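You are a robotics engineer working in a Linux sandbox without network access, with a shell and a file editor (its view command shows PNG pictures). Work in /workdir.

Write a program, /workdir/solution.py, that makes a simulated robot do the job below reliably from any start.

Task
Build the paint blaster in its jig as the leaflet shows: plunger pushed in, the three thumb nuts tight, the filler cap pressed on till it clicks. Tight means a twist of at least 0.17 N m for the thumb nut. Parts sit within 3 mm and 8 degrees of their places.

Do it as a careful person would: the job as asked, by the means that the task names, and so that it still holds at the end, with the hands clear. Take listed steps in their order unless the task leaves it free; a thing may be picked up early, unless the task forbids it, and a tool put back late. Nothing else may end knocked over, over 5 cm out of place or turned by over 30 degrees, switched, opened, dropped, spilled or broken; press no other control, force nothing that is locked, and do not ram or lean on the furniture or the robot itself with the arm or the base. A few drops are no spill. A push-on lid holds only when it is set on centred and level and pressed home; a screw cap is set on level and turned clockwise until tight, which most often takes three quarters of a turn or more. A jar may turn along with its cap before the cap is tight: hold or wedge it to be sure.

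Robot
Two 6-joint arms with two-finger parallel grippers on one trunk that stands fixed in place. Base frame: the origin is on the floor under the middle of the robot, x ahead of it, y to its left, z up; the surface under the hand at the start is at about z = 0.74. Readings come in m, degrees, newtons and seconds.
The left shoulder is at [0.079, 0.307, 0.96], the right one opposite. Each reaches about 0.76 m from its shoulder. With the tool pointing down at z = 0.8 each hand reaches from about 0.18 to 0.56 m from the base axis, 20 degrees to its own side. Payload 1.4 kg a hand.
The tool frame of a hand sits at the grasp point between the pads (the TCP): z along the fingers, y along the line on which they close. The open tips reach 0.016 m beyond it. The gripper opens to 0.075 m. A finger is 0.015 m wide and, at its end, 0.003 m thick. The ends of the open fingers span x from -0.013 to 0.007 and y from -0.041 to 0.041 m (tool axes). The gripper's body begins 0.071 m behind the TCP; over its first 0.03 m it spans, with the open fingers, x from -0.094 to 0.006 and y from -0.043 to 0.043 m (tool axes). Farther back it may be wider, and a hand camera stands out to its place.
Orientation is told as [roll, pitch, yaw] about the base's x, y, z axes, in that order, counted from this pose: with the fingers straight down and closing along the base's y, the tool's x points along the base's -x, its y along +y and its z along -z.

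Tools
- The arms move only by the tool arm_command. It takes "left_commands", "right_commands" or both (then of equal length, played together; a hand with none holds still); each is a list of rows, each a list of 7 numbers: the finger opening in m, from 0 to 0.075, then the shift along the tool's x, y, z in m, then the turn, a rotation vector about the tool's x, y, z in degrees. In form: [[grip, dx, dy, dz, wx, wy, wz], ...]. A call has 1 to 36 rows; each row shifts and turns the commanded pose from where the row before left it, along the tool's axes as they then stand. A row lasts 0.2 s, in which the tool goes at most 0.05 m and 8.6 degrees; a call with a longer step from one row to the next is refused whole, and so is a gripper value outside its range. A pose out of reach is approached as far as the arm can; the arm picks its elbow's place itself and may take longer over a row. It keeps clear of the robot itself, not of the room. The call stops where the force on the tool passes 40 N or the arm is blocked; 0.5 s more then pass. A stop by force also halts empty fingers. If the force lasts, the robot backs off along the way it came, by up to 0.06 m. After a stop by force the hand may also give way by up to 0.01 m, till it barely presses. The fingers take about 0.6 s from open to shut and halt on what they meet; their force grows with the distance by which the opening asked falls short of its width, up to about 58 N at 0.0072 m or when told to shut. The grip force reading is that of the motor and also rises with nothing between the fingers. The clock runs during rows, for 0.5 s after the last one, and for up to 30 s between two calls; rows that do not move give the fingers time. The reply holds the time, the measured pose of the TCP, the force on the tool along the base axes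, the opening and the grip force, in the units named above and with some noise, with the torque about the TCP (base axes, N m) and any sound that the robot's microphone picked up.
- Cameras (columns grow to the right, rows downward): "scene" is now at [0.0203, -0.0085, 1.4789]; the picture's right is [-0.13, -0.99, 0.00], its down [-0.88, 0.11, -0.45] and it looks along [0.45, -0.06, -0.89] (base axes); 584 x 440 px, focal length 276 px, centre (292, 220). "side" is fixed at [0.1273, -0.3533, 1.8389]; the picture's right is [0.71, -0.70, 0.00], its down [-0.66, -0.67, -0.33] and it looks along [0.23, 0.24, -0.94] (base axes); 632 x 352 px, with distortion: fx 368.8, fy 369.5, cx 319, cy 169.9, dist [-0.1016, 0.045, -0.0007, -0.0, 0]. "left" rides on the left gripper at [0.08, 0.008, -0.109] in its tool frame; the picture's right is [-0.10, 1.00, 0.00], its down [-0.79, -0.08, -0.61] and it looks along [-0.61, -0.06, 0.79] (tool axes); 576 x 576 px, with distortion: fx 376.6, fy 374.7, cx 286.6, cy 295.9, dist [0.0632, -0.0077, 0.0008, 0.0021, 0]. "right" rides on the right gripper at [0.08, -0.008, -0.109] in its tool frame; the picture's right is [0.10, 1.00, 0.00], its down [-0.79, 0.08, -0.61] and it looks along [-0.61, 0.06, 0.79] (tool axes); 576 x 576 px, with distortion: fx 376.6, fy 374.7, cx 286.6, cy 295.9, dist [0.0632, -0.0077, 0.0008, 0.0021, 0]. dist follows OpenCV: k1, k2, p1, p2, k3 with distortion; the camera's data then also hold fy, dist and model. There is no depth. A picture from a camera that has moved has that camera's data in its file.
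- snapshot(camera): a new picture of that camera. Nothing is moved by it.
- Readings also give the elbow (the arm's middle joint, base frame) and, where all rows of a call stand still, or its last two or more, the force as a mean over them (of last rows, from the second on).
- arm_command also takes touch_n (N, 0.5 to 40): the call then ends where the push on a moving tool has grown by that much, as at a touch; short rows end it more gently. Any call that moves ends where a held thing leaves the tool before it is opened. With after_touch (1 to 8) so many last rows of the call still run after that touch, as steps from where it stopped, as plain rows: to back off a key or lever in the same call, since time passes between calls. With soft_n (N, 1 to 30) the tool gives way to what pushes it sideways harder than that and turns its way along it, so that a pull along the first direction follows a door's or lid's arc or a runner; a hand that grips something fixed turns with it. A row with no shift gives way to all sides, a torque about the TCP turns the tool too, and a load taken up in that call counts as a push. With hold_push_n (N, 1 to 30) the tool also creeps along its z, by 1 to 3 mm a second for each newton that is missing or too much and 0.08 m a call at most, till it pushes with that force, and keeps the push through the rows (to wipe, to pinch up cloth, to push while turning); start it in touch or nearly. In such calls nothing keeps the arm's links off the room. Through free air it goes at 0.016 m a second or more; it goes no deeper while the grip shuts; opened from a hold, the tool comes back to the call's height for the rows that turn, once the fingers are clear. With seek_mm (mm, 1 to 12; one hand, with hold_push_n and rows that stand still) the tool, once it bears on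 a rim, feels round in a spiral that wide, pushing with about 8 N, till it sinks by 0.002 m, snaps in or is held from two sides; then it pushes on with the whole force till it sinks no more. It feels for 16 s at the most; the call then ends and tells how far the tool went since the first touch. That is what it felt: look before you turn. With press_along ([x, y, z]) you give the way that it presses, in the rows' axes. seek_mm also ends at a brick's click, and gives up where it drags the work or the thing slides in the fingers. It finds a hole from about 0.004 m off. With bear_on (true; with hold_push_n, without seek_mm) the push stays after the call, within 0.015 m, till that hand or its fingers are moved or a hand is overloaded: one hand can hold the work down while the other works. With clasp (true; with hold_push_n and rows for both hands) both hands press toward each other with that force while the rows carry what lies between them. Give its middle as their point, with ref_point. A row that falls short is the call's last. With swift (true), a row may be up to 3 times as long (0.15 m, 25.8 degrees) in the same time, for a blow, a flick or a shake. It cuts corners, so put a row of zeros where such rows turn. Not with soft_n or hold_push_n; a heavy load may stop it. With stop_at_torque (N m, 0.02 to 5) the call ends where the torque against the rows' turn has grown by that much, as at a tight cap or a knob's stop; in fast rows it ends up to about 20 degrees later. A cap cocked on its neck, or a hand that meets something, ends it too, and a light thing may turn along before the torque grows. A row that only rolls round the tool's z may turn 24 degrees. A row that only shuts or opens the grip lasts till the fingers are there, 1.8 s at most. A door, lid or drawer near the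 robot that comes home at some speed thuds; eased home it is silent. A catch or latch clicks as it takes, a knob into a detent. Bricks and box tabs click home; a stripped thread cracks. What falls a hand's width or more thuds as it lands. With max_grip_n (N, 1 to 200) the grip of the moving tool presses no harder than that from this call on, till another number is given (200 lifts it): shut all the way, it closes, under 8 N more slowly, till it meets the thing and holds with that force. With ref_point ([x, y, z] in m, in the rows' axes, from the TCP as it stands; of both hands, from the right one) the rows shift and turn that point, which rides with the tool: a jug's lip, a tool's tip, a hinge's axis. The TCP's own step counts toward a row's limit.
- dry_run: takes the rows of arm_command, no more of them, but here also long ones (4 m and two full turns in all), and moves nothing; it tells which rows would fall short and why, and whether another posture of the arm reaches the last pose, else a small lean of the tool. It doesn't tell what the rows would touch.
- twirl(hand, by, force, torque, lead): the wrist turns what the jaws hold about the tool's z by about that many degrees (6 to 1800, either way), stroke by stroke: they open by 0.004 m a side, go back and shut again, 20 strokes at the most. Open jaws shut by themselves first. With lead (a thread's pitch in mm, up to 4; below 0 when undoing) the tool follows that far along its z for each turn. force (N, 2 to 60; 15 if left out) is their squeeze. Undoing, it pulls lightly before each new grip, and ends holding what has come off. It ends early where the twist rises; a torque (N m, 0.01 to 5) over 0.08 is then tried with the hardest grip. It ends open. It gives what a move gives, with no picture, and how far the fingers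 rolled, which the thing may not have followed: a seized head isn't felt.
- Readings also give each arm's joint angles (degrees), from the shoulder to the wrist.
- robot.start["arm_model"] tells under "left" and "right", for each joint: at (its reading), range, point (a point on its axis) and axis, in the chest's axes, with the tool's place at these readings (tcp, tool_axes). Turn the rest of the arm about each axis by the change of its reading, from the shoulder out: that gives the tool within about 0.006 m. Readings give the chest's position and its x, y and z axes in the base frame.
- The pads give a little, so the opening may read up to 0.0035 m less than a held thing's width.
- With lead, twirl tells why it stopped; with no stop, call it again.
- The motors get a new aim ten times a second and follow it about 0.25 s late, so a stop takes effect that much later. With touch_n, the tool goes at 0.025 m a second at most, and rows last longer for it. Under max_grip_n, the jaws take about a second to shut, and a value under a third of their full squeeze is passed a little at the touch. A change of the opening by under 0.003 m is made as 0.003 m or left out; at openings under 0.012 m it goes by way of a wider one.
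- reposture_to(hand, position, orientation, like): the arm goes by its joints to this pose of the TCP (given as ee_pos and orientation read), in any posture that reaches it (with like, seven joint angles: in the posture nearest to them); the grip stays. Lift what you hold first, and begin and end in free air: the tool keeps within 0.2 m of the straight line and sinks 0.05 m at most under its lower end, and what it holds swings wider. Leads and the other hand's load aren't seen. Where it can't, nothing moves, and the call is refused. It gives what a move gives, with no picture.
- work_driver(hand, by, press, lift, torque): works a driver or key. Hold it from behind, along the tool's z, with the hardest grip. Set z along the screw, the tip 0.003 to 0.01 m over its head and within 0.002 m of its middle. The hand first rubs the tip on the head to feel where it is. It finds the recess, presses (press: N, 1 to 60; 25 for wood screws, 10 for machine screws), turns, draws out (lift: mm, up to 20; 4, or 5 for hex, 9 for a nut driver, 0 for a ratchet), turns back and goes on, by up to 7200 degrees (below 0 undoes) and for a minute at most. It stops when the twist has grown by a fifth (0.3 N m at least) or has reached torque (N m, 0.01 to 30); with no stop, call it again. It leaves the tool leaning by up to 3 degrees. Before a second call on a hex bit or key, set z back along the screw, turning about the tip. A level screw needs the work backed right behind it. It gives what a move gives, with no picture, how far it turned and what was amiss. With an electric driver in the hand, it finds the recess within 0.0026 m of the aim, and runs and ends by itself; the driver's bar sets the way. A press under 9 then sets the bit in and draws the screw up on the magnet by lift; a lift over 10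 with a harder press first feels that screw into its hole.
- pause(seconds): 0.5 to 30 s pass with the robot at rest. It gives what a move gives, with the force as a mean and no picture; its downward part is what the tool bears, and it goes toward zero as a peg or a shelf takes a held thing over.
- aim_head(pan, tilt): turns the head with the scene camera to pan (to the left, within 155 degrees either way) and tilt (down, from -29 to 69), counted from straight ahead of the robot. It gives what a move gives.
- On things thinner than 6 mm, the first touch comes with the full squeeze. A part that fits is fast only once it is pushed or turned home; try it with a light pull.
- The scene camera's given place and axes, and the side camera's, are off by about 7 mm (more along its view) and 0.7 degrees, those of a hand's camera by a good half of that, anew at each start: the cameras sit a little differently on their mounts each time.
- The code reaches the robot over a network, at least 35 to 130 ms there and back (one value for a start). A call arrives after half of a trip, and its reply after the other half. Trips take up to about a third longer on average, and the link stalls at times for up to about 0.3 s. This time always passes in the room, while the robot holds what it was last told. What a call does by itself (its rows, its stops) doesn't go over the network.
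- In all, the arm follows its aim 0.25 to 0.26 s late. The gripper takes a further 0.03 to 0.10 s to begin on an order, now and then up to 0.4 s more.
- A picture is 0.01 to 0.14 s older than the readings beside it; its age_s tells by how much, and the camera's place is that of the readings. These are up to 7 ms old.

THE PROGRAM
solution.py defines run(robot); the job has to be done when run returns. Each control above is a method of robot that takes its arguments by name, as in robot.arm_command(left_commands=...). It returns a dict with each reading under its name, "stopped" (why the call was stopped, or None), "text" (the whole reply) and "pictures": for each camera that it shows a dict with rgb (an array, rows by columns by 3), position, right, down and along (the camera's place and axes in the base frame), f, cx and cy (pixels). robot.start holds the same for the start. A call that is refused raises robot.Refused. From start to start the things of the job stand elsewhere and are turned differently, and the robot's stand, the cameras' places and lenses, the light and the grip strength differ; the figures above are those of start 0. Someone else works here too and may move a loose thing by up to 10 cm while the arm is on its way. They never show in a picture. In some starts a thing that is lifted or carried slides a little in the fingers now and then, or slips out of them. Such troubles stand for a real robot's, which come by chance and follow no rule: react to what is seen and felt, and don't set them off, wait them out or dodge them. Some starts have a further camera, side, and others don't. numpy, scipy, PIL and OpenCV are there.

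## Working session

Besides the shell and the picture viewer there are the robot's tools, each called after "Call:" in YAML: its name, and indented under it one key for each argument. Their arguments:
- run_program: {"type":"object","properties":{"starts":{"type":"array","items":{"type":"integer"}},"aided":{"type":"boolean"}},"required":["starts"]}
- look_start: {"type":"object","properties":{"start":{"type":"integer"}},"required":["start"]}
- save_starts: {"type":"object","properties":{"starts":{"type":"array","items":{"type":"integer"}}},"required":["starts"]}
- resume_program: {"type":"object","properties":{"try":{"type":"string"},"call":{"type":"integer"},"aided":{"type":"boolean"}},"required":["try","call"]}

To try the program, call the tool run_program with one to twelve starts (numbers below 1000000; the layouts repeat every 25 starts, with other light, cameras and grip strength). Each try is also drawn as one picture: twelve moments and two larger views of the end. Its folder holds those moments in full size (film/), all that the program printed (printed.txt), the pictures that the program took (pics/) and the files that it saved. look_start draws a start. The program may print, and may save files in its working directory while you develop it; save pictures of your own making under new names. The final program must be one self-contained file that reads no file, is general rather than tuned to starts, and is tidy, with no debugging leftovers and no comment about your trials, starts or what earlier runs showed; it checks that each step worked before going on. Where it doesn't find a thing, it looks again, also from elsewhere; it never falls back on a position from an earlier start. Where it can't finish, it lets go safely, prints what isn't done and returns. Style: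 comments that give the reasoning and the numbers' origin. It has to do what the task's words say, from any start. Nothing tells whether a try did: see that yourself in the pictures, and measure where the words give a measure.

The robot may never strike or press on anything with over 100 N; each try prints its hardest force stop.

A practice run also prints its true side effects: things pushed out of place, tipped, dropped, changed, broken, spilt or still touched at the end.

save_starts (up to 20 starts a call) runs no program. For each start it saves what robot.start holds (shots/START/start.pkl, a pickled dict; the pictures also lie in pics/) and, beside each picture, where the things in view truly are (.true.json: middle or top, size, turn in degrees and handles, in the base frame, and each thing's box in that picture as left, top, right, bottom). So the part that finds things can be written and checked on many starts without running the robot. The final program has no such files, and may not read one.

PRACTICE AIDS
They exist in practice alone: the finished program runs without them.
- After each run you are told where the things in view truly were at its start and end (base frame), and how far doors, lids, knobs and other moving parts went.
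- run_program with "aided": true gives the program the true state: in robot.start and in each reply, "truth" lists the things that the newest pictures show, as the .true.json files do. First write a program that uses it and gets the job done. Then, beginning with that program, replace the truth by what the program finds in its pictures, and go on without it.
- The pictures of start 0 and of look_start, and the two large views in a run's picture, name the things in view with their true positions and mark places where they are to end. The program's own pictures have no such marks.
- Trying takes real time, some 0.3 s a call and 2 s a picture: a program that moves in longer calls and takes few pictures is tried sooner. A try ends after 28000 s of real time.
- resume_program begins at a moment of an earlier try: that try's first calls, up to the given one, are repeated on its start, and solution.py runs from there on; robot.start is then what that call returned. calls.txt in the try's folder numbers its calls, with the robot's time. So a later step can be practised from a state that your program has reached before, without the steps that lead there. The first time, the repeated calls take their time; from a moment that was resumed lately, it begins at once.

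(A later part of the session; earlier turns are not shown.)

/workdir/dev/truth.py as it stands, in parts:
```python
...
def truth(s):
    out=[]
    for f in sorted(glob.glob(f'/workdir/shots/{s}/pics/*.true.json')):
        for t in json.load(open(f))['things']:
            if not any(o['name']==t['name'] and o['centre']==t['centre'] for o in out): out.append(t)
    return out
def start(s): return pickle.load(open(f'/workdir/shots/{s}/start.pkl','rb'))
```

```bash
cd /workdir; cat src/c_models.py; cat dev/lib.py
```

```text
# ---------------------------------------------------------------------------------------------
# The things. Their sizes are measured from close pictures of the kit and of the grippers.
# ---------------------------------------------------------------------------------------------
TABLE = 740.0       # the world's z is counted so that the table is here; each arm is calibrated to it
BOARD = 8.0         # thickness of the jig's board
AXIS = 17.0         # height above the board of the axis that the inner parts share


def painted(paint, *solids):
    return [(solid, paint) for solid in solids]


def rod(y, z, profile, n=16):
    """Round solid along x; the profile lists (radius, x)."""
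    return along_x(lathe(y, z, profile, n))


def hole(x, y, r, z):
    return post(x, y, r, z - 1, z + 0.1, 12)


# The blaster's frame: x toward the muzzle, y toward the tank, z up from the board, and the origin
# at the lower rear corner of the body.
BODY = [(3.9, 0), (214.2, 0), (220, 5.8), (220, 64.7), (214.9, 69.8), (11.9, 69.8), (0, 57.9), (0, 3.9)]
HANDLE = [(4, -0.2), (-13.3, -74.4), (-8.4, -80.1), (19.7, -80.1), (26.9, -73.6), (43.6, -0.2)]
STUDS = [(16.8, 54.1), (206.2, 34.1), (8.8, -66.2)]


def jig_items():
    teal = [prism(BODY, 0, 2.9), prism(HANDLE, 0, 2.9), post(57.9, 13.5, 7.2, 2.9, 11)]
    teal += walls(BODY, 2.9, 2.9, 16, [(0, 0, 48.9, 66.9, 10.4), (2, 1, 15.2, 26.7, 12),
                                       (2, 1, 45.3, 58.5, 10.9), (4, 0, 97.7, 80.2, 8.8)])
    teal += walls(HANDLE, 2.9, 2.9, 16) + [post(89, y, 2.3, 2.9, 20.5, 12) for y in (19.9, 49.9)]
    teal += [post(x, y, 4.5, 2.9, 31.5) for x, y in STUDS]
    # Pockets: middle, opening, turn, height of the floor and of the rim.
    for x, y, dx, dy, yaw, floor, rim in ((152.1, 20.9, 80.1, 28, 0, 3.1, 9), (147.1, 52, 73.8, 15.6, 0, 8.9, 12.3),
                                          (201.3, 52, 19.6, 17.7, 0, 7.6, 10.4), (37.9, 30, 21.6, 12.7, 0, 10.5, 16.1),
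                                          (16.9, -31.3, 21.6, 41.7, -13, 4, 9.6)):
        teal += pocket(x, y, dx, dy, 2.9, rim, 3.3, yaw)
        teal.append(apply(flat(x, y, 0, yaw), box(-dx / 2, dx / 2, -dy / 2, dy / 2, 1, floor)))
    pegs = [(6, -86.7), (90, -7), (185.1, -6.7), (-6.6, 29.8), (40, 76.2), (185.1, 76.3), (226.5, 35.7)]
    return (painted('teal', *teal) + painted('black', *[post(x, y, 5.6, 0, 5, 12) for x, y in pegs])
            + painted('metal', post(57.9, 13.5, 1.8, 11, 27, 8), *[post(x, y, 3.1, 31.5, 44, 12) for x, y in STUDS])
            + painted('wood', box(-30, 270, -98.3, 133.2, -BOARD, 0)))


JIG = Shape(jig_items(), 2.5)
# The leaflet leans back by 30 degrees; its frame is at the middle of its foot, x away from the reader.
LEAFLET = Shape(painted('white', apply(turn(Y, 30), box(0, 3, -210, 210, 0, 303))), 8)
# The plunger's wooden rest, without the low ribs on it.
REST = Shape(painted('wood', box(-62, 62, -32, 32, 0, 5)), 3)
# The plate that the arms stand on, in the base frame.
PLATFORM = Shape(painted('black', box(-100, 160, -450, 450, 800, 895)), 12)

# A finger in the tool frame: z, far edge (the near edge is x = 6), inner and outer face from the pad.
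FINGER = [(16, -4.9, 0, 2.8), (4, -15.9, 0, 4.9), (-8, -26.7, 0.55, 6.8), (-22, -39.3, 1.4, 11.9),
          (-36, -52.6, 2.1, 18.5), (-54, -85, 2.1, 27), (-68, -100, 2.1, 27)]


@functools.cache
def hand_shape(opening, whole=False):
    """The gripper at that opening. Whole, it includes the camera on its boom and the wrist."""
    solids = []
    for s in (1, -1):
        rings = np.array([[(x, s * (opening / 2 + y), z) for x, y in ((far, a), (6, a), (6, b), (far, b))]
                          for z, far, a, b in FINGER])
        solids += [rings[k:k + 2] for k in range(len(rings) - 1)]
    solids.append(box(-96, 6, -52, 52, -96, -65))
    if whole:
        solids += [apply(shift(87, 0, -119) @ turn(Y, -37.6), box(-13, 13, -22, 22, -13, 13)),
                   box(-14, 85, -14, 14, -122, -110), post(-44, 0, 32, -130, -96, 8), post(-44, 0, 85, -210, -130, 8)]
    return Shape(painted('finger', *solids), 4 if whole else 2)


class Kind:
    """A kind of part, in a frame that has z = 0 under it and its axes as in the blaster.

    seats: its places in the blaster. period: the turn after which it looks the same (0: round).
    grips: (x, y, direction of closing or None for any, width, height of the finger tips, height at
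    which the pads should bear, shifts allowed along the pads). rim: how high it sits if it misses
    its seat. squeeze: the grip in N.
    """

    def __init__(self, name, items, seats, period, grips, rim, squeeze=25, rough=False):
        self.name, self.seats, self.period, self.grips = name, seats, period, grips
        self.rim, self.squeeze = rim, squeeze
        self.shape = Shape(items, 1.5 if np.ptp(np.vstack([s[0] for s, _ in items]), axis=0).max() < 120 else 3, rough)
        self.paint = items[0][1]


def rounded_box(a, b, h, r):
    c = np.radians([90 * k + 30 * j for k in range(4) for j in range(4)])
    corner = np.repeat([(1, 1), (-1, 1), (-1, -1), (1, -1)], 4, 0) * (a - r, b - r)
    return np.array([np.c_[corner + r * max(np.cos(t), 0.01) * np.c_[np.cos(c), np.sin(c)],
                           np.full(16, (r if k < 4 else h - r) + r * np.sin(t))]
                     for k, t in enumerate(np.radians([-90, -60, -30, 0, 0, 30, 60, 90]))])


def spool(paint, half, flange, side, r):
    """A tube between two square flanges."""
    return painted(paint, rod(0, side, [(r, flange - half), (r, half - flange)], 20),
                   *[box(x, x + flange, -side, side, 0, 2 * side) for x in (-half, half - flange)])


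def tank_items():
    # The body is a super-ellipsoid: a little fuller than an ellipsoid, seen from the side.
    t = np.radians(np.linspace(-82, 82, 12))
    body = lathe(0, 0, np.c_[np.cos(t) ** 0.72, np.sign(t) * np.abs(np.sin(t)) ** 0.72], 28)
    neck = apply(shift(-11.3, 0, 18) @ turn(Z, 90), rod(0, 0, [(7.9, -32.5), (7.9, -20)]))
    return painted('pink', body * (48, 25.9, 18.3) + (0, 0, 18), post(15.6, 0, 7.9, 18, 42), neck,
                   *[box(-22.4, -0.2, y, y + 3.7, 7.3, 28.7) for y in (-36.2, -28.5)])


CHAMBER = Kind('air chamber', painted('blue', rounded_box(10.85, 21, 25.8, 4.5)), [flat(16.9, -31.3, 4, -13)], 180,
               [(0, 0, 0, 22, 13.5, 18, (0, -6, 6)), (0, 0, 90, 42, 13.5, 18, (0,))], 5.6)
VALVE = Kind('valve block',
             painted('purple', prism([(-15.1, -21.1), (-11.2, -25), (14.9, -25), (14.9, 25), (-11.2, 25),
                                      (-15.1, 21.1)], 0.7, 24.1))
             + painted('hole', hole(0, -15, 2.8, 24.1), hole(0, 15, 2.8, 24.1))
             + painted('metal', *[rod(y, 13.7, [(2.9, 14.9), (2.9, 19.4)], 12) for y in (-15, 15)]),
             [flat(89, 34.9, 3, 0)], 360, [(0, 0, 0, 30, 12, 18, (0,)), (0, 0, 90, 50, 14.5, 19, (0,))], 17.5)
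CYLINDER = Kind('pump cylinder',
                spool('white', 40, 5.2, 14, 12.2) + painted('hole', rod(0, 14, [(5.5, 39), (5.5, 40.1)])),
                [flat(152.1, 20.9, 3, 0)], 360, [(0, 0, 90, 24.5, 9, 14, (0, -10, 10))], 6)
PLUNGER = Kind('plunger', painted('yellow', box(31.2, 48, -11, 11, 0, 22))
               + painted('rod', rod(0, 11, [(3.8, -48), (4.8, -47), (4.8, 31.2)])),
               [flat(197, 20.9, AXIS - 11, 0)], 360, [(39.6, 0, 90, 22, 5, 13, (0,))], 4, 40)
NOZZLE = Kind('nozzle', painted('orange', box(-22.5, -3.1, -9, 9, 0, 18), rod(0, 9, [(5.7, -3.1), (5.7, 8.2)]),
                                rod(0, 9, [(8.8, 8.2), (8.8, 15.2), (4.6, 22.5)])),
              [flat(214.1, 52, 8, 0)], 360,
              [(0, 0, 0, 45, 4.5, 9, (0,)), (-12.8, 0, 90, 18, 8.5, 13, (0, -5, 5))], 2.5)
BARREL = Kind('barrel', spool('metal', 37, 4.8, 8, 6.1), [flat(147.1, 52, 9, 0)], 180,
              [(0, 0, 90, 12.2, 4.3, 8, (0, -10, 10))], 3.3)
SPRING = Kind('spring', painted('metal', rod(0, 6.5, [(6.7, -11), (6.7, 11)])), [flat(37.9, 30, 10.5, 0)], 180,
              [(0, 0, 0, 22, 6.3, 9, (0,)), (0, 0, 90, 13, 3, 6.5, (0,))], 5.6, 15, rough=True)
TRIGGER = Kind('trigger',
               painted('red', post(0, 0, 8.2, 0.4, 11.6),
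                       *[prism(o, 0.4, 11.6) for o in ([(-5, 0), (5.7, 0), (3.1, 22), (-4.7, 22)],
                                                       [(-6, 0), (-6.1, -27.8), (1.7, -25.9), (6.8, 0)],
                                                       [(-6.1, -27.8), (1.9, -38.9), (7.7, -41), (1.7, -25.9)])])
               + painted('hole', hole(0, 0, 2.4, 11.6)),
               [flat(57.9, 13.5, 11, 0)], 360, [(0, 0, 0, 16.4, 4.5, 8, (0, -2.5, 2.5))], 16)
TANK = Kind('tank', tank_items(), [flat(100.3, 98.8, AXIS - 18, 0)], 360,
            [(15.6, 0, None, 15.8, 35.5, 39, (0,)), (10, 0, 90, 50.6, 9, 18, (0,))], 7, 40)
COVER = Kind('cover', painted('teal', prism(BODY, 0, 15.8), prism(HANDLE, 0, 15.8))
             + painted('yellow', box(48.6, 143.5, 24.4, 37.6, 15.8, 25.4))
             + painted('hole', *[hole(x, y, 3.5, 15.8) for x, y in STUDS])
             + painted('white', *[box(x, x + 4.1, 13.4, 59, 15, 16.1) for x in (157.7, 166.7, 175.7)]),
             [flat(0, 0, 16, 0)], 360, [(90, 31, 90, 13.5, 17.5, 22, (0, -12, 12))], 15, 55)
NUT = Kind('thumb nut', painted('black', post(0, 0, 11.7, 0.3, 10.6, 24)) + painted('hole', hole(0, 0, 3.3, 10.6)),
           [flat(x, y, 32, 0) for x, y in STUDS], 0, [(0, 0, None, 23.4, 2.5, 7, (0,))], 12)
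CAP = Kind('filler cap', painted('yellow', post(0, 0, 11.3, 0.6, 11.3, 24)), [TANK.seats[0] @ shift(15.6, 0, 33)], 0,
           [(0, 0, None, 22.6, 3.5, 8, (0,))], 9)
# The leaflet's order, steps 2 to 10.
ORDER = [CHAMBER, VALVE, CYLINDER, PLUNGER, NOZZLE, BARREL, SPRING, TRIGGER, TANK, COVER, NUT, NUT, NUT, CAP]
import glob,json,pickle,sys,time
for _f in sorted(glob.glob('/workdir/src/[a-y]_*.py')): exec(compile(open(_f).read(),_f,'exec'))
np.set_printoptions(precision=2,suppress=True,linewidth=170)
def loadpic(f):
    p=json.load(open(f.replace('.png','.json'))); p['rgb']=cv2.imread(f)[:,:,::-1].copy(); return Picture(p)
def draw(pic,px,col=(0,0,255),sc=3,im=None,gam=0.7):
    if im is None: im=cv2.resize((255*(pic.rgb[:,:,::-1]/255.)**gam).astype(np.uint8),None,fx=sc,fy=sc,interpolation=cv2.INTER_CUBIC)
    for p in px: cv2.circle(im,tuple((((p+0.5)*sc-0.5)*16).round().astype(int).tolist()),12,col,-1,cv2.LINE_AA,4)
    return im
def crop(pic,c,r,sc,px=(),gam=0.7,flip=True):
    M=np.array([[sc,0,(r-c[0])*sc],[0,sc,(r-c[1])*sc]],float); n=int(2*r*sc)
    im=cv2.warpAffine((255*(pic.rgb[:,:,::-1]/255.)**gam).astype(np.uint8),M,(n,n),flags=cv2.INTER_CUBIC)
    for k,q in enumerate(px):
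        for p in q: cv2.circle(im,tuple(((M@np.r_[p,1])*16).round().astype(int).tolist()),11,[(0,0,255),(0,255,0),(255,0,0),(255,0,255)][k%4],-1,cv2.LINE_AA,4)
    return im[::-1,::-1].copy() if flip else im
def tile(ims,cols,f='/workdir/tmp/a.png'):
    h=max(i.shape[0] for i in ims); w=max(i.shape[1] for i in ims)
    ims=[cv2.copyMakeBorder(i,0,h-i.shape[0],0,w-i.shape[1],0) for i in ims]
    while len(ims)%cols: ims.append(np.zeros_like(ims[0]))
    cv2.imwrite(f,np.vstack([np.hstack(ims[i:i+cols]) for i in range(0,len(ims),cols)]))
def rp(prm): return ' '.join(f'{k}={v:.1f}' for k,v in prm.items())
def reading(r,h):
    return pose(Rotation.from_euler('xyz',r[h+'_orientation'],degrees=True).as_matrix()@np.diag([-1,1,-1]),np.array(r[h+'_ee_pos'])*1000)
def bundle2(fn,prm,free,views,Ts,sig,pri=2.0,step=2.0,rough=False):
    """views: dict(pic, g(group), arg, up, keep, mask); Ts: {group: [T, T0, weights]}"""
    m=len(free); G_=list(Ts); N=m+6*len(G_); H=np.zeros((N,N)); b=np.zeros(N); res=[]; cache={}
    for j,g in enumerate(G_):
        ix=np.arange(m+6*j,m+6*j+6); T,T0,pw=Ts[g]; H[ix,ix]+=np.r_[[.02]*3,[20]*3]+pw; b[ix]-=pw*untwist(inv(T0)@T)
    for v in views:
        arg=v.get('arg',()); 
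        if arg not in cache:
            sh=Shape(fn(prm,*arg),step,rough); dV=[]
            for k in free:
                q=dict(prm); q[k]+=0.05; dV.append((np.vstack([s.reshape(-1,3) for s,_ in fn(q,*arg)])-sh.verts)/0.05)
            cache[arg]=sh,np.array(dV).reshape(m,len(sh.verts),3)
        sh,dV=cache[arg]; j=G_.index(v['g']); ix=np.r_[:m,m+6*j:m+6*j+6]; T=Ts[v['g']][0]; pic=v['pic']
        e=Edges(pic,sh,T,v.get('others',()),most=2000)
        if v.get('keep'): e.only(v['keep'](sh.points[e.index]))
        if v.get('outline'): e.only(e.outline)
        if v.get('mask') is not None:
            px=pic.pixels(apply(T,sh.points[e.index])).round().astype(int); e.only(~v['mask'][px[:,1],px[:,0]])
        i=e.index; v['px']=pic.pixels(apply(T,sh.points[i]))
        if len(i)==0: res.append((0,0)); continue
        o,w,G=e.match(T,sig); q=w.mean(); w=w*e.weight; P=sh.points[i]
        f=sh.frac[i][None,:,None]; dP=dV[:,sh.ends[i,0]]*(1-f)+dV[:,sh.ends[i,1]]*f
        J=np.c_[(dP*G).sum(2).T,G,np.cross(P,G)]
        H[np.ix_(ix,ix)]+=J.T@(J*w[:,None]); b[ix]+=J.T@(w*o); res.append((np.sqrt((w*o*o).sum()/max(w.sum(),1e-9)),q))
    H[np.arange(m),np.arange(m)]+=4/pri**2
    d=np.linalg.solve(H,b)
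    for k,x in zip(free,d): prm[k]+=x
    for j,g in enumerate(G_): Ts[g][0]=Ts[g][0]@twist(d[m+6*j:m+6*j+6])
    return np.array(res)
MOUNT={h:pose(square_up(np.array([[s*.0965,.9953,0],[-.7870,s*.0763,-.6122],[-.6093,s*.059,.7907]]).T),(80,-8*s,-109.4)) for h,s in (('left',-1),('right',1))}
def outline(pic,sh,T,others=()): return pic.pixels(apply(T,sh.points[Edges(pic,sh,T,others,2000).index]))
```

View /workdir/start0/pics/000_scene.png

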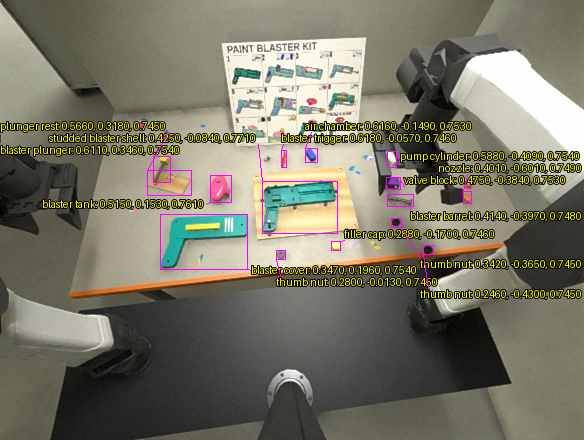

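```bash
cd /workdir; cat dev/kin.py dev/err2.py dev/exp_base.py dev/truth.py solution.py; ls tmp; python -c "
import sys; sys.path.insert(0,'dev')
from truth import *
import json
print(json.dumps(truth(0))[:3000])"
```

```text
import numpy as np
from scipy.spatial.transform import Rotation as Rot
R0=np.diag([-1.,1,-1])
def rpy(o): return Rot.from_euler('xyz',o,degrees=True).as_matrix()@R0
def to_rpy(R): return Rot.from_matrix(R@R0).as_euler('xyz',degrees=True)
def rv(v):
    t=np.linalg.norm(v)
    if t<1e-12: return np.eye(3)
    k=np.asarray(v)/t; K=np.array([[0,-k[2],k[1]],[k[2],0,-k[0]],[-k[1],k[0],0]])
    return np.eye(3)+np.sin(t)*K+(1-np.cos(t))*K@K
def logR(R): return Rot.from_matrix(R).as_rotvec()
class Kin:
    def __init__(s,m,chest=(0,0,0.96)):
        I=[0,1,3,4,5,6]
        s.q0=np.radians(np.array(m['at'])[I]); s.lim=np.radians(np.array(m['range'])[I])
        s.p=np.array(m['point'])[I]+chest; s.a=np.array(m['axis'])[I]; s.a/=np.linalg.norm(s.a,axis=1)[:,None]
        s.t=np.array(m['tcp'])+chest; u,_,v=np.linalg.svd(np.array(m['tool_axes']).T); s.R=u@v
    def fk(s,q,jac=False):
        R=np.eye(3);t=np.zeros(3);P=[];A=[]
        for i in range(6):
            P.append(R@s.p[i]+t);A.append(R@s.a[i])
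            Ri=rv(s.a[i]*(q[i]-s.q0[i])); t=t+R@(s.p[i]-Ri@s.p[i]); R=R@Ri
        p=R@s.t+t;Rt=R@s.R
        if not jac: return p,Rt
        P=np.array(P);A=np.array(A)
        return p,Rt,np.vstack([np.cross(A,p-P).T,A.T]),P
    def ik(s,p,R,q=None):
        q=s.q0.copy() if q is None else q.copy()
        for it in range(80):
            p1,R1,J,_=s.fk(q,True); e=np.r_[p-p1,0.2*logR(R@R1.T)]
            if np.linalg.norm(e)<2e-4: return q
            J[3:]*=0.2
            d=J.T@np.linalg.solve(J@J.T+1e-4*np.eye(6),e); d*=min(1,0.4/np.abs(d).max())
            q=np.clip(q+d,s.lim[:,0],s.lim[:,1])
        return None
from lib import *
from shellfit2 import WS
from kin import Kin
from scipy.optimize import least_squares
def data():
    out=[]
    fs,prm,Ts=pickle.load(open('../tmp/shell4.pkl','rb')); pics=[loadpic(f) for f in fs]
    st,L=pickle.load(open('../runs/007_start0/log.pkl','rb'))
    rs=[r for n,a,r,p in L if n=='snapshot' and a['camera']=='right']
    out.append(('007',st,[('right',r,p.told,WS@inv(T),1) for r,p,T in zip(rs,pics,Ts)][:16]))
    for run in ('008_start1','008_start10'):
        st,o=pickle.load(open(f'../runs/{run}/poses.pkl','rb')); out.append((run,st,[x for x in o if x[4]>0.3]))
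    return out
if __name__=='__main__':
  for name,st,o in data():
    h=o[0][0]; k=Kin(st['arm_model'][h])
    Q=np.radians([np.array(r[h+'_joint angles'])[[0,1,3,4,5,6]] for _,r,*_ in o])
    def fk(q): p,R=k.fk(q); return pose(R,p*1000)
    A=[pose(Rotation.from_euler('xyz',r[h+'_orientation'],degrees=True).as_matrix()@np.diag([-1,1,-1]),np.array(r[h+'_ee_pos'])*1000) for _,r,*_ in o]
    print(name,h,len(o),'fk vs reading',np.abs([untwist(inv(a)@fk(q)) for a,q in zip(A,Q)]).max(0)*[1,1,1,57,57,57])
    M=np.mean([inv(a)@x[2] for a,x in zip(A,o)],0); M[:3,:3]=square_up(M[:3,:3]); print(M.round(4).tolist())
    def pred(x,j):
        return shift(*x[12:15])@turn(X,x[21])@turn(Y,x[22])@A[j]@inv(fk(Q[j]))@fk(Q[j]+np.radians(x[:6]))@twist(np.r_[x[15:18],np.radians(x[18:21])])@M@twist(np.r_[x[6:9],np.radians(x[9:12])])
    for lab,sd in (('joints',[3]*6+[4]*3+[.4]*3+[1e-3]*3+[1e-3]*6+[1e-3]*2),('j+shift',[3]*6+[4]*3+[.4]*3+[20]*3+[1e-3]*6+[1e-3]*2),('j+tool',[3]*6+[4]*3+[.4]*3+[1e-3]*3+[10]*3+[3]*3+[1e-3]*2),('tool',[1e-3]*6+[4]*3+[.4]*3+[2]*3+[10]*3+[3]*3+[1e-3]*2),('all',[3]*6+[4]*3+[.4]*3+[10]*3+[10]*3+[3]*3+[1]*2)):
        def res(x): return np.r_[np.ravel([untwist(inv(o[j][3]@inv(M))@pred(x,j)@inv(M))*[1,1,1,250,250,250] for j in range(len(o))]),x/sd]
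        f=least_squares(res,np.zeros(23),x_scale=sd,loss='soft_l1',f_scale=1.5); r=f.fun[:-23].reshape(-1,6)
        print(lab,'mad',np.median(np.abs(r),0)/[1,1,1,4.36,4.36,4.36]*1.48,'cost',round(f.cost),'\n  dq',f.x[:6],'mount',f.x[6:12],'shift',f.x[12:15],'tool',f.x[15:21],f.x[21:])
import pickle
class Log:
    def __init__(s,robot): s.r=robot; s.start=robot.start; s.L=[]; s.last=dict(robot.start); s.Refused=robot.Refused
    def __getattr__(s,n):
        f=getattr(s.r,n)
        def g(**k):
            r=f(**k); s.last.update({a:b for a,b in r.items() if a not in('pictures',)})
            s.L.append((n,k,{a:b for a,b in s.last.items() if a!='pictures'},r.get('pictures'))); return r
        return g
    def save(s): pickle.dump((s.start,s.L),open('log.pkl','wb'))
def go(robot,h,p,R):
    try: return robot.reposture_to(hand=h,position=list(map(float,p)),orientation=list(map(float,to_rpy(R))))
    except robot.Refused as e: print('refused',h,np.round(p,3),to_rpy(R).round(),e)
def view(robot,k,h,c,d,pit,yaw,roll=0,off=15,lat=0):
    R=rpy([roll,pit,yaw]); a=np.radians(37.6-off); dirn=R@np.array([-np.sin(a),np.radians(lat),np.cos(a)]); dirn/=np.linalg.norm(dirn)
    p=np.array(c)-dirn*d-R@np.array([0.08,0.008 if h=='left' else -0.008,-0.109])
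    if p[2]<0.80 or k[h].ik(p,R) is None: print('skip',h,c,d,pit,yaw,p.round(3)); return
    if go(robot,h,p,R): return robot.snapshot(camera=h)
import json,glob,pickle,numpy as np
def truth(s):
    out=[]
    for f in sorted(glob.glob(f'/workdir/shots/{s}/pics/*.true.json')):
        for t in json.load(open(f))['things']:
            if not any(o['name']==t['name'] and o['centre']==t['centre'] for o in out): out.append(t)
    return out
def start(s): return pickle.load(open(f'/workdir/shots/{s}/start.pkl','rb'))
import numpy as np
from scipy.spatial.transform import Rotation as Rot
R0=np.diag([-1.,1,-1])
def rpy(o): return Rot.from_euler('xyz',o,degrees=True).as_matrix()@R0
def to_rpy(R): return Rot.from_matrix(R@R0).as_euler('xyz',degrees=True)
def rv(v):
    t=np.linalg.norm(v)
    if t<1e-12: return np.eye(3)
    k=np.asarray(v)/t; K=np.array([[0,-k[2],k[1]],[k[2],0,-k[0]],[-k[1],k[0],0]])
    return np.eye(3)+np.sin(t)*K+(1-np.cos(t))*K@K
def logR(R): return Rot.from_matrix(R).as_rotvec()
class Kin:
    def __init__(s,m,chest=(0,0,0.96)):
        I=[0,1,3,4,5,6]
        s.q0=np.radians(np.array(m['at'])[I]); s.lim=np.radians(np.array(m['range'])[I])
        s.p=np.array(m['point'])[I]+chest; s.a=np.array(m['axis'])[I]; s.a/=np.linalg.norm(s.a,axis=1)[:,None]
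        s.t=np.array(m['tcp'])+chest; u,_,v=np.linalg.svd(np.array(m['tool_axes']).T); s.R=u@v
    def fk(s,q,jac=False):
        R=np.eye(3);t=np.zeros(3);P=[];A=[]
        for i in range(6):
            P.append(R@s.p[i]+t);A.append(R@s.a[i])
            Ri=rv(s.a[i]*(q[i]-s.q0[i])); t=t+R@(s.p[i]-Ri@s.p[i]); R=R@Ri
        p=R@s.t+t;Rt=R@s.R
        if not jac: return p,Rt
        P=np.array(P);A=np.array(A)
        return p,Rt,np.vstack([np.cross(A,p-P).T,A.T]),P
    def ik(s,p,R,q=None):
        q=s.q0.copy() if q is None else q.copy()
        for it in range(80):
            p1,R1,J,_=s.fk(q,True); e=np.r_[p-p1,0.2*logR(R@R1.T)]
            if np.linalg.norm(e)<2e-4: return q
            J[3:]*=0.2
            d=J.T@np.linalg.solve(J@J.T+1e-4*np.eye(6),e); d*=min(1,0.4/np.abs(d).max())
            q=np.clip(q+d,s.lim[:,0],s.lim[:,1])
        return None
import pickle
class Log:
    def __init__(s,robot): s.r=robot; s.start=robot.start; s.L=[]; s.last=dict(robot.start); s.Refused=robot.Refused
    def __getattr__(s,n):
        f=getattr(s.r,n)
        def g(**k):
            r=f(**k); s.last.update({a:b for a,b in r.items() if a not in('pictures',)})
            s.L.append((n,k,{a:b for a,b in s.last.items() if a!='pictures'},r.get('pictures'))); return r
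        return g
    def save(s): pickle.dump((s.start,s.L),open('log.pkl','wb'))
def go(robot,h,p,R):
    try: return robot.reposture_to(hand=h,position=list(map(float,p)),orientation=list(map(float,to_rpy(R))))
    except robot.Refused as e: print('refused',h,np.round(p,3),to_rpy(R).round(),e)
def view(robot,k,h,c,d,pit,yaw,roll=0,off=15,lat=0):
    R=rpy([roll,pit,yaw]); a=np.radians(37.6-off); dirn=R@np.array([-np.sin(a),np.radians(lat),np.cos(a)]); dirn/=np.linalg.norm(dirn)
    p=np.array(c)-dirn*d-R@np.array([0.08,0.008 if h=='left' else -0.008,-0.109])
    if p[2]<0.80 or k[h].ik(p,R) is None: print('skip',h,c,d,pit,yaw,p.round(3)); return
    if go(robot,h,p,R): return robot.snapshot(camera=h)
def run(robot):
    robot=Log(robot)
    go(robot,'left',[0.25,0.45,0.95],rpy([0,0,0])); go(robot,'right',[0.25,-0.45,0.95],rpy([0,0,0]))
    for g,dist,dz,yaws in ((0.075,0.25,0.035,(-110,-60,-15,30,75,100)),(0.02,0.25,0.035,(-105,-15,75)),(0.075,0.42,0.11,(-105,-15,75))):
      for yawl in yaws:
        if yawl==yaws[0]: go(robot,'right',[0.3,-0.25,0.95],rpy([0,-70,75]))
        go(robot,'left',[0.38,0.14,0.86],rpy([0,0,yawl])); robot.arm_command(left_commands=[[g,0,0,0,0,0,0]]*4)
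        a=np.radians(37.6-22)
        R=rpy([0,-68,75]);dirn=R@np.array([-np.sin(a),0,np.cos(a)])
        p=np.array([0.38,0.14,0.86+dz])-dirn*dist-R@np.array([0.08,-0.008,-0.109])
        if yawl==yaws[0]: print(p,go(robot,'right',p,R) is None)
        robot.snapshot(camera='right'); robot.L[-1][2]['part']={'name':'gripper'}
    robot.save()
a.png
b.png
c.png
finger.pkl
leaf0.png
leaf1.png
leaf2.png
maskR.npy
o1
o2
shell.pkl
shell2.pkl
shell3.pkl
shell4.pkl
shell5.pkl
shell6.pkl
[{"name": "pump cylinder", "centre": [0.588, -0.409, 0.754], "size": [0.08, 0.028, 0.028], "yaw": 24.0, "tilt": 0, "foot_top_z": [0.74, 0.768]}, {"name": "blaster plunger", "centre": [0.611, 0.346, 0.754], "size": [0.096, 0.022, 0.022], "yaw": -15.0, "tilt": 3, "foot_top_z": [0.74, 0.768], "box": [227, 329, 246, 378]}, {"name": "valve block", "centre": [0.475, -0.384, 0.753], "size": [0.035, 0.05, 0.025], "yaw": 169.0, "tilt": 0, "foot_top_z": [0.74, 0.765]}, {"name": "blaster barrel", "centre": [0.414, -0.397, 0.748], "size": [0.074, 0.016, 0.016], "yaw": -111.0, "tilt": 0, "foot_top_z": [0.74, 0.756]}, {"name": "nozzle", "centre": [0.401, -0.601, 0.749], "size": [0.045, 0.018, 0.018], "yaw": -147.0, "tilt": 0, "foot_top_z": [0.74, 0.758]}, {"name": "blaster trigger", "centre": [0.618, -0.057, 0.746], "size": [0.016, 0.063, 0.012], "yaw": 73.0, "tilt": 0, "foot_top_z": [0.74, 0.752]}, {"name": "trigger spring", "centre": [0.623, -0.001, 0.746], "size": [0.022, 0.013, 0.013], "yaw": -49.0, "tilt": 0, "foot_top_z": [0.74, 0.753], "box": [-11, 372, -1, 386]}, {"name": "air chamber", "centre": [0.616, -0.149, 0.753], "size": [0.022, 0.042, 0.026], "yaw": -68.0, "tilt": 0, "foot_top_z": [0.74, 0.766]}, {"name": "blaster tank", "centre": [0.515, 0.153, 0.761], "size": [0.096, 0.062, 0.042], "yaw": -11.0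, "tilt": 0, "foot_top_z": [0.74, 0.782], "box": [26, 286, 96, 350]}, {"name": "blaster cover", "centre": [0.347, 0.196, 0.754], "size": [0.233, 0.15, 0.027], "yaw": -93.0, "tilt": 0, "foot_top_z": [0.74, 0.767], "box": [-14, 81, 164, 257]}, {"name": "filler cap", "centre": [0.288, -0.17, 0.746], "size": [0.023, 0.023, 0.012], "yaw": -65.0, "tilt": 0, "foot_top_z": [0.74, 0.752]}, {"name": "thumb nut", "centre": [0.342, -0.365, 0.745], "size": [0.024, 0.024, 0.011], "yaw": 109.0, "tilt": 0, "foot_top_z": [0.74, 0.751]}, {"name": "thumb nut", "centre": [0.28, -0.013, 0.745], "size": [0.024, 0.024, 0.011], "yaw": -135.0, "tilt": 0, "foot_top_z": [0.74, 0.751]}, {"name": "thumb nut", "centre": [0.246, -0.43, 0.745], "size": [0.024, 0.024, 0.011], "yaw": -69.0, "tilt": 0, "foot_top_z": [0.74, 0.751]}, {"name": "studded blaster shell", "centre": [0.425, -0.084, 0.771], "size": [0.233, 0.15, 0.045], "yaw": -90.0, "tilt": 0, "foot_top_z": [0.748, 0.793]}, {"name": "plunger rest", "centre": [0.566, 0.318, 0.745], "size": [0.124, 0.064, 0.011], "yaw": -113.0, "tilt": 0, "foot_top_z": [0.74, 0.751], "box": [196, 305, 265, 351]}]
```

View /workdir/tmp/leaf1.png

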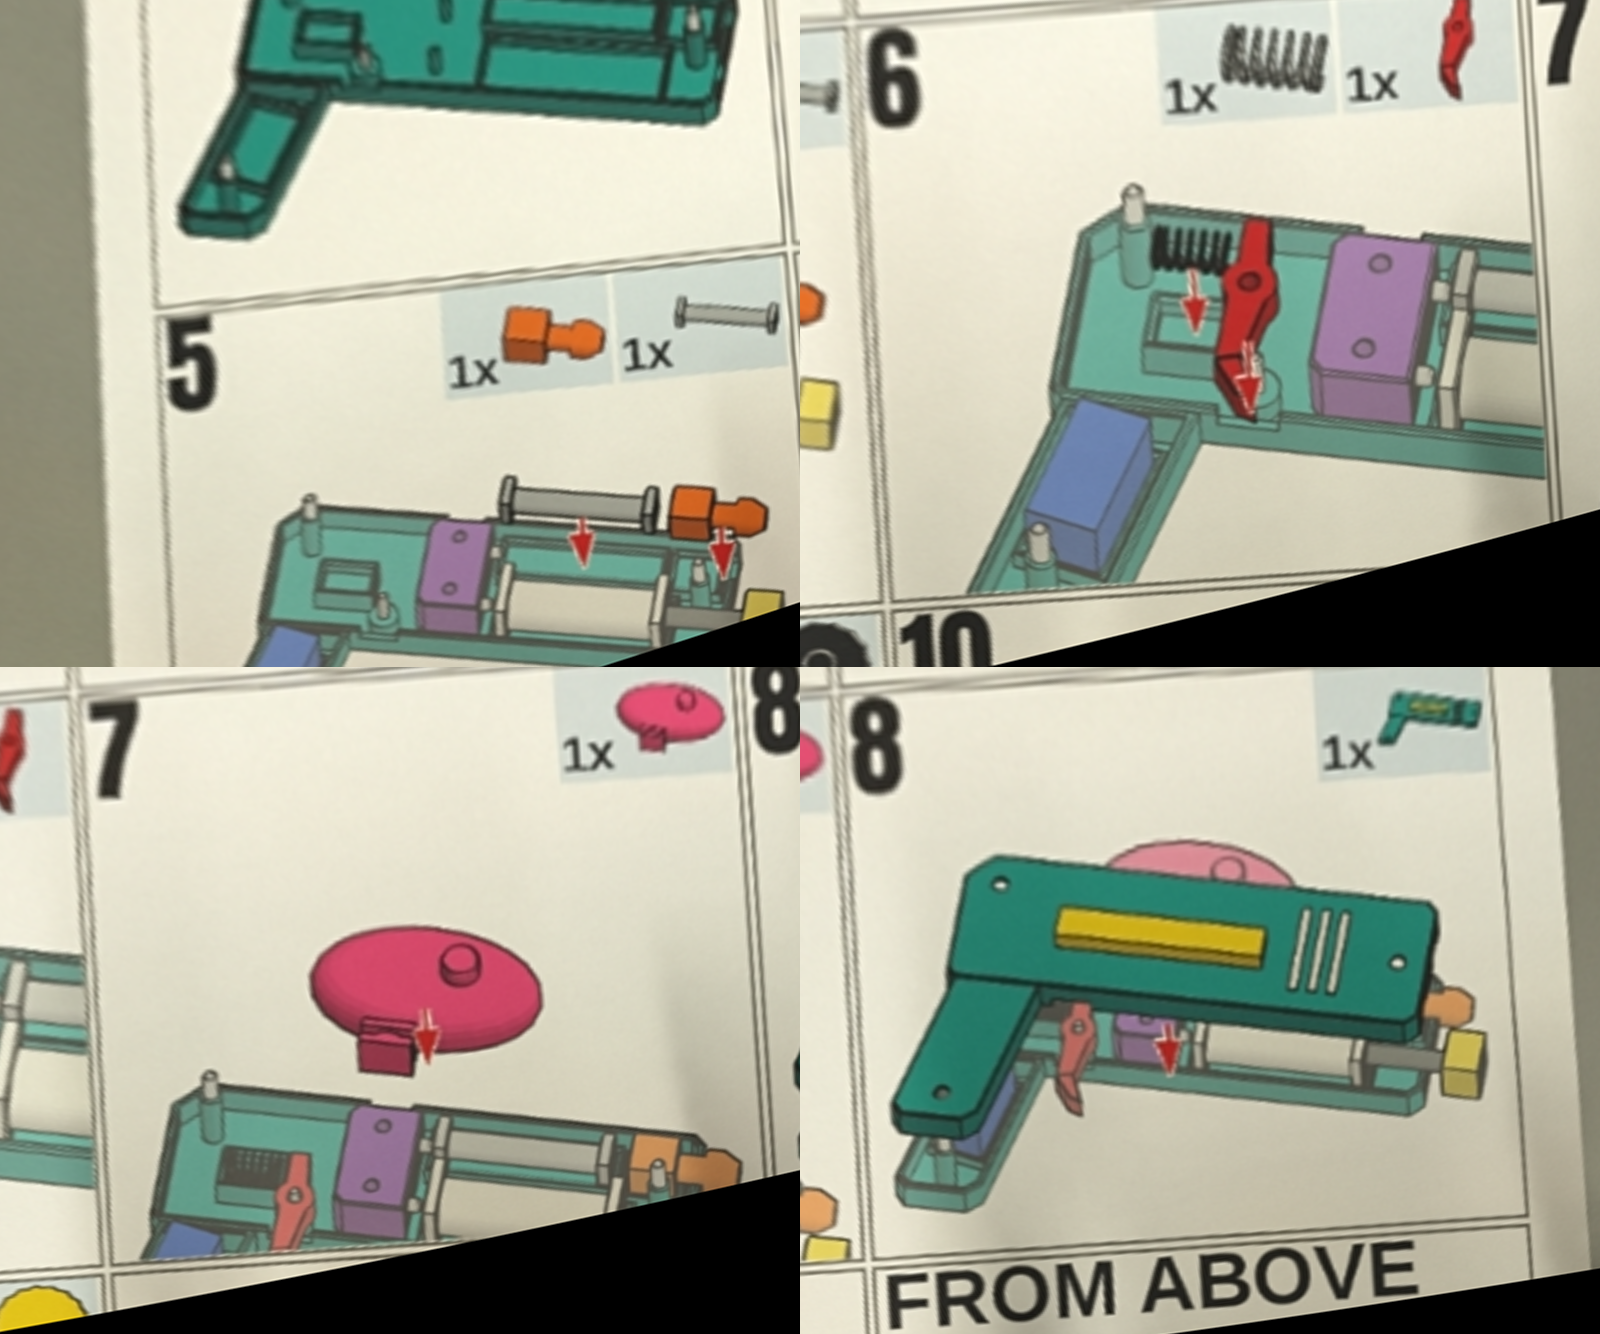

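```bash
cd /workdir; ls runs/007_start0/pics | head -60 | tr '\n' ' '; cat dev/parts_data.py; cat dev/fingerfit.py; python -c "
import sys; sys.path.insert(0,'dev')
from truth import *
s=start(0)
print({k:(v if k not in('pictures','text') else None) for k,v in s.items()})"
```

```text
000_left.json 000_left.png 000_right.json 000_right.png 000_scene.json 000_scene.png 000_side.json 000_side.png 058_right.json 058_right.png 060_right.json 060_right.png 063_right.json 063_right.png 065_right.json 065_right.png 067_right.json 067_right.png 070_right.json 070_right.png 072_right.json 072_right.png 074_right.json 074_right.png 076_right.json 076_right.png 079_right.json 079_right.png 081_right.json 081_right.png 083_right.json 083_right.png 086_right.json 086_right.png 088_right.json 088_right.png 090_right.json 090_right.png 092_right.json 092_right.png 096_left.json 096_left.png from lib import *
import collections
def part_views(runs=('../runs/009_start4','../runs/009_start10')):
    D=collections.defaultdict(list)
    for run in runs:
        st,L=pickle.load(open(run+'/log.pkl','rb'))
        for n,a,r,p in L:
            if 'part' in r: D[r['part']['name']].append((Picture(p[a['camera']]),r['part'],a['camera'],r))
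    return D
from parts_data import *
from truth import start
ZS=(16,4,-8,-22,-36,-66)
def fingers(p,w):
    out=[]
    for s in (1,-1):
        R=[[(p[f'x{i}'],s*(w/2+p[f'e{i}']),z),(p[f'X{i}'],s*(w/2+p[f'E{i}']),z),(p[f'X{i}'],s*(w/2+p[f'T{i}']),z),(p[f'x{i}'],s*(w/2+p[f't{i}']),z)] for i,z in enumerate(ZS)]
        out+=[(np.array(R[i:i+2]),'finger') for i in range(len(R)-1)]
    return out
if __name__=='__main__':
    prm={}
    for i,z in enumerate(ZS):
        x=np.interp(-z,[-16,8,36,66],[-3.5,-23,-46,-80]); t=np.interp(-z,[-16,8,36,66],[2.8,6.7,15,28])
        prm.update({f'x{i}':x,f'X{i}':6,f'e{i}':0,f'E{i}':0,f't{i}':t,f'T{i}':t})
    views=[];Ts={}; pw=np.r_[[1/16]*3,[1/0.01**2]*3]*0.5
    low=lambda P:P[:,2]>-35
    for run in ('008_start1','008_start10'):
        st,L=pickle.load(open(f'../runs/{run}/log.pkl','rb'))
        for h,r,p in [(a['camera'],r,Picture(p[a['camera']])) for n,a,r,p in L if n=='snapshot'][-6:]:
            T=inv(MOUNT[h]); w=round(r[h+'_gripper_width']*1000,1)
            if w>10: views.append(dict(pic=p,g=run,arg=(w,),up=-T[:3,2],keep=low,outline=True))
        Ts[run]=[slide(p,Shape(fingers(prm,w)),T,24,up=-T[:3,2],keep=low)[0],T,pw]
    for s in range(16):
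        st=start(s)
        for h in ('left','right'):
            T=inv(MOUNT[h]); views.append(dict(pic=Picture(st['pictures'][h]),g=(s,h),arg=(74.9,),up=-T[:3,2],keep=low,outline=True)); Ts[s,h]=[T,T,pw]
    n=len(views)
    for k,(pic,t,h,r) in enumerate(part_views(('../runs/011_start4',))['gripper'][:9]):
        w=round(r['left_gripper_width']*1000,1); T=inv(pic.told)@reading(r,'left'); T,sc=slide(pic,Shape(fingers(prm,w)),T,50,up=-T[:3,2],keep=low,blur=2.5)
        views+=[dict(pic=pic,g=k,arg=(w,),up=-T[:3,2],keep=low,outline=True)]*3; Ts[k]=[T,T,np.r_[[.001]*3,[200]*3]]
    for sg in (8,6,5,4,3,3): r=bundle2(fingers,prm,[],views,Ts,sg)
    for sg in (3,3,2,2,2,2,2,1.5,1.5,1.5,1.5,1.5,1,1,1,1,1,1,1): r=bundle2(fingers,prm,[k for k in prm if k[1]!='5' and k not in('X0','e0','E0')],views,Ts,sg,pri=0.7)
    print(r[:12].T,r[n::3].T,r[12:n].mean(0),rp(prm))
    E=np.array([untwist(inv(t[1])@t[0])*[1,1,1,57.3,57.3,57.3] for g,t in Ts.items() if not isinstance(g,int)]); print(E[:2],E[2::2].mean(0),E[3::2].mean(0),E.std(0))
    for g in ('008_start1','008_start10'): print(untwist(Ts[g][1]@inv(Ts[g][0]))*[1,1,1,57.3,57.3,57.3])
    ims=[crop(v['pic'],v['px'].mean(0),110,2.2,[v['px']]) for v in (views[1],views[3],views[8],views[n-2],views[n],views[n+6],views[n+9],views[n+24])]
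    tile(ims,4); pickle.dump((prm,Ts),open('../tmp/finger.pkl','wb'))
{'stopped': None, 'text': None, 'time_s': 0.0, 'left_ee_pos': [0.2976, 0.4084, 0.9936], 'left_orientation': [0.3, -0.5, 0.4], 'left_force': [0.0, 0.6, -0.2], 'left_moment': [0.0, 0.01, 0.01], 'left_gripper_width': 0.0749, 'left_finger_force': 0.1, 'left_joint angles': [-21.0, 5.9, 0.0, 95.2, 78.3, 90.1, -20.6], 'left_elbow': [0.104, 0.317, 1.2229], 'right_ee_pos': [0.2918, -0.2643, 1.0155], 'right_orientation': [0.5, 0.2, 0.0], 'right_force': [0.1, 0.2, 0.0], 'right_moment': [0.02, 0.01, -0.02], 'right_gripper_width': 0.0749, 'right_finger_force': 0.0, 'right_joint angles': [7.1, 1.8, 0.0, 94.6, 83.6, 89.5, 7.1], 'right_elbow': [0.0878, -0.296, 1.224], 'chest position': [0.0, 0.0, 0.9599], 'chest axes': [[1.0, 0.0, 0.0], [0.0, 1.0, 0.0], [0.0, 0.0, 1.0]], 'head pan, tilt': [-7.3, 63.0], 'pictures': None, 'arm_model': {'left': {'at': [-21.0, 5.93, 0.0, 95.2, 78.29, 90.14, -20.64], 'range': [[-148.0, 173.0], [-88.0, 118.0], [0.0, 0.0], [2.0, 175.0], [-88.0, 88.0], [2.0, 178.0], [-118.0, 118.0]], 'point': [[0.06, 0.3, -0.0409], [0.0787, 0.3071, 0.0], [0.0787, 0.3071, 0.0], [0.1041, 0.3169, 0.2626], [0.3394, 0.4072, 0.2742], [0.3769, 0.4216, 0.2006], [0.3404, 0.4077, 0.1649]], 'axis': [[0.0, 0.0, -1.0], [-0.3583, 0.9336, 0.0], [0.0, 0.0, 0.0], [-0.3583, 0.9336, 0.0], [-0.3583, 0.9336, 0.0], [0.9336, 0.3583, 0.0103], [-0.0087, -0.006, 0.9999]], 'slides': [False, False, False, False, False, False, False], 'tcp': [0.2975, 0.4082, 0.0335], 'tool_axes': [[-0.9999, -0.0063, -0.0088], [-0.0063, 1.0, 0.0059], [0.0087, 0.006, -0.9999]]}, 'right': {'at': [7.09, 1.83, 0.0, 94.63, 83.63, 89.51, 7.08], 'range': [[-148.0, 173.0], [-88.0, 118.0], [0.0, 0.0], [2.0, 175.0], [-88.0, 88.0], [2.0, 178.0], [-118.0, 118.0]], 'point':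 [[0.06, -0.3, -0.0409], [0.0798, -0.2975, 0.0], [0.0798, -0.2975, 0.0], [0.0882, -0.2965, 0.2639], [0.3365, -0.2656, 0.2959], [0.3756, -0.2608, 0.2218], [0.3363, -0.2653, 0.1866]], 'axis': [[0.0, 0.0, 1.0], [-0.1234, 0.9924, 0.0], [0.0, 0.0, 0.0], [-0.1234, 0.9924, 0.0], [-0.1234, 0.9924, 0.0], [-0.9924, -0.1234, 0.0017], [-0.0028, 0.0082, -1.0]], 'slides': [False, False, False, False, False, False, False], 'tcp': [0.2919, -0.2643, 0.0557], 'tool_axes': [[-1.0, -0.0002, 0.0028], [-0.0001, 1.0, 0.0082], [-0.0028, 0.0082, -1.0]]}}}
```

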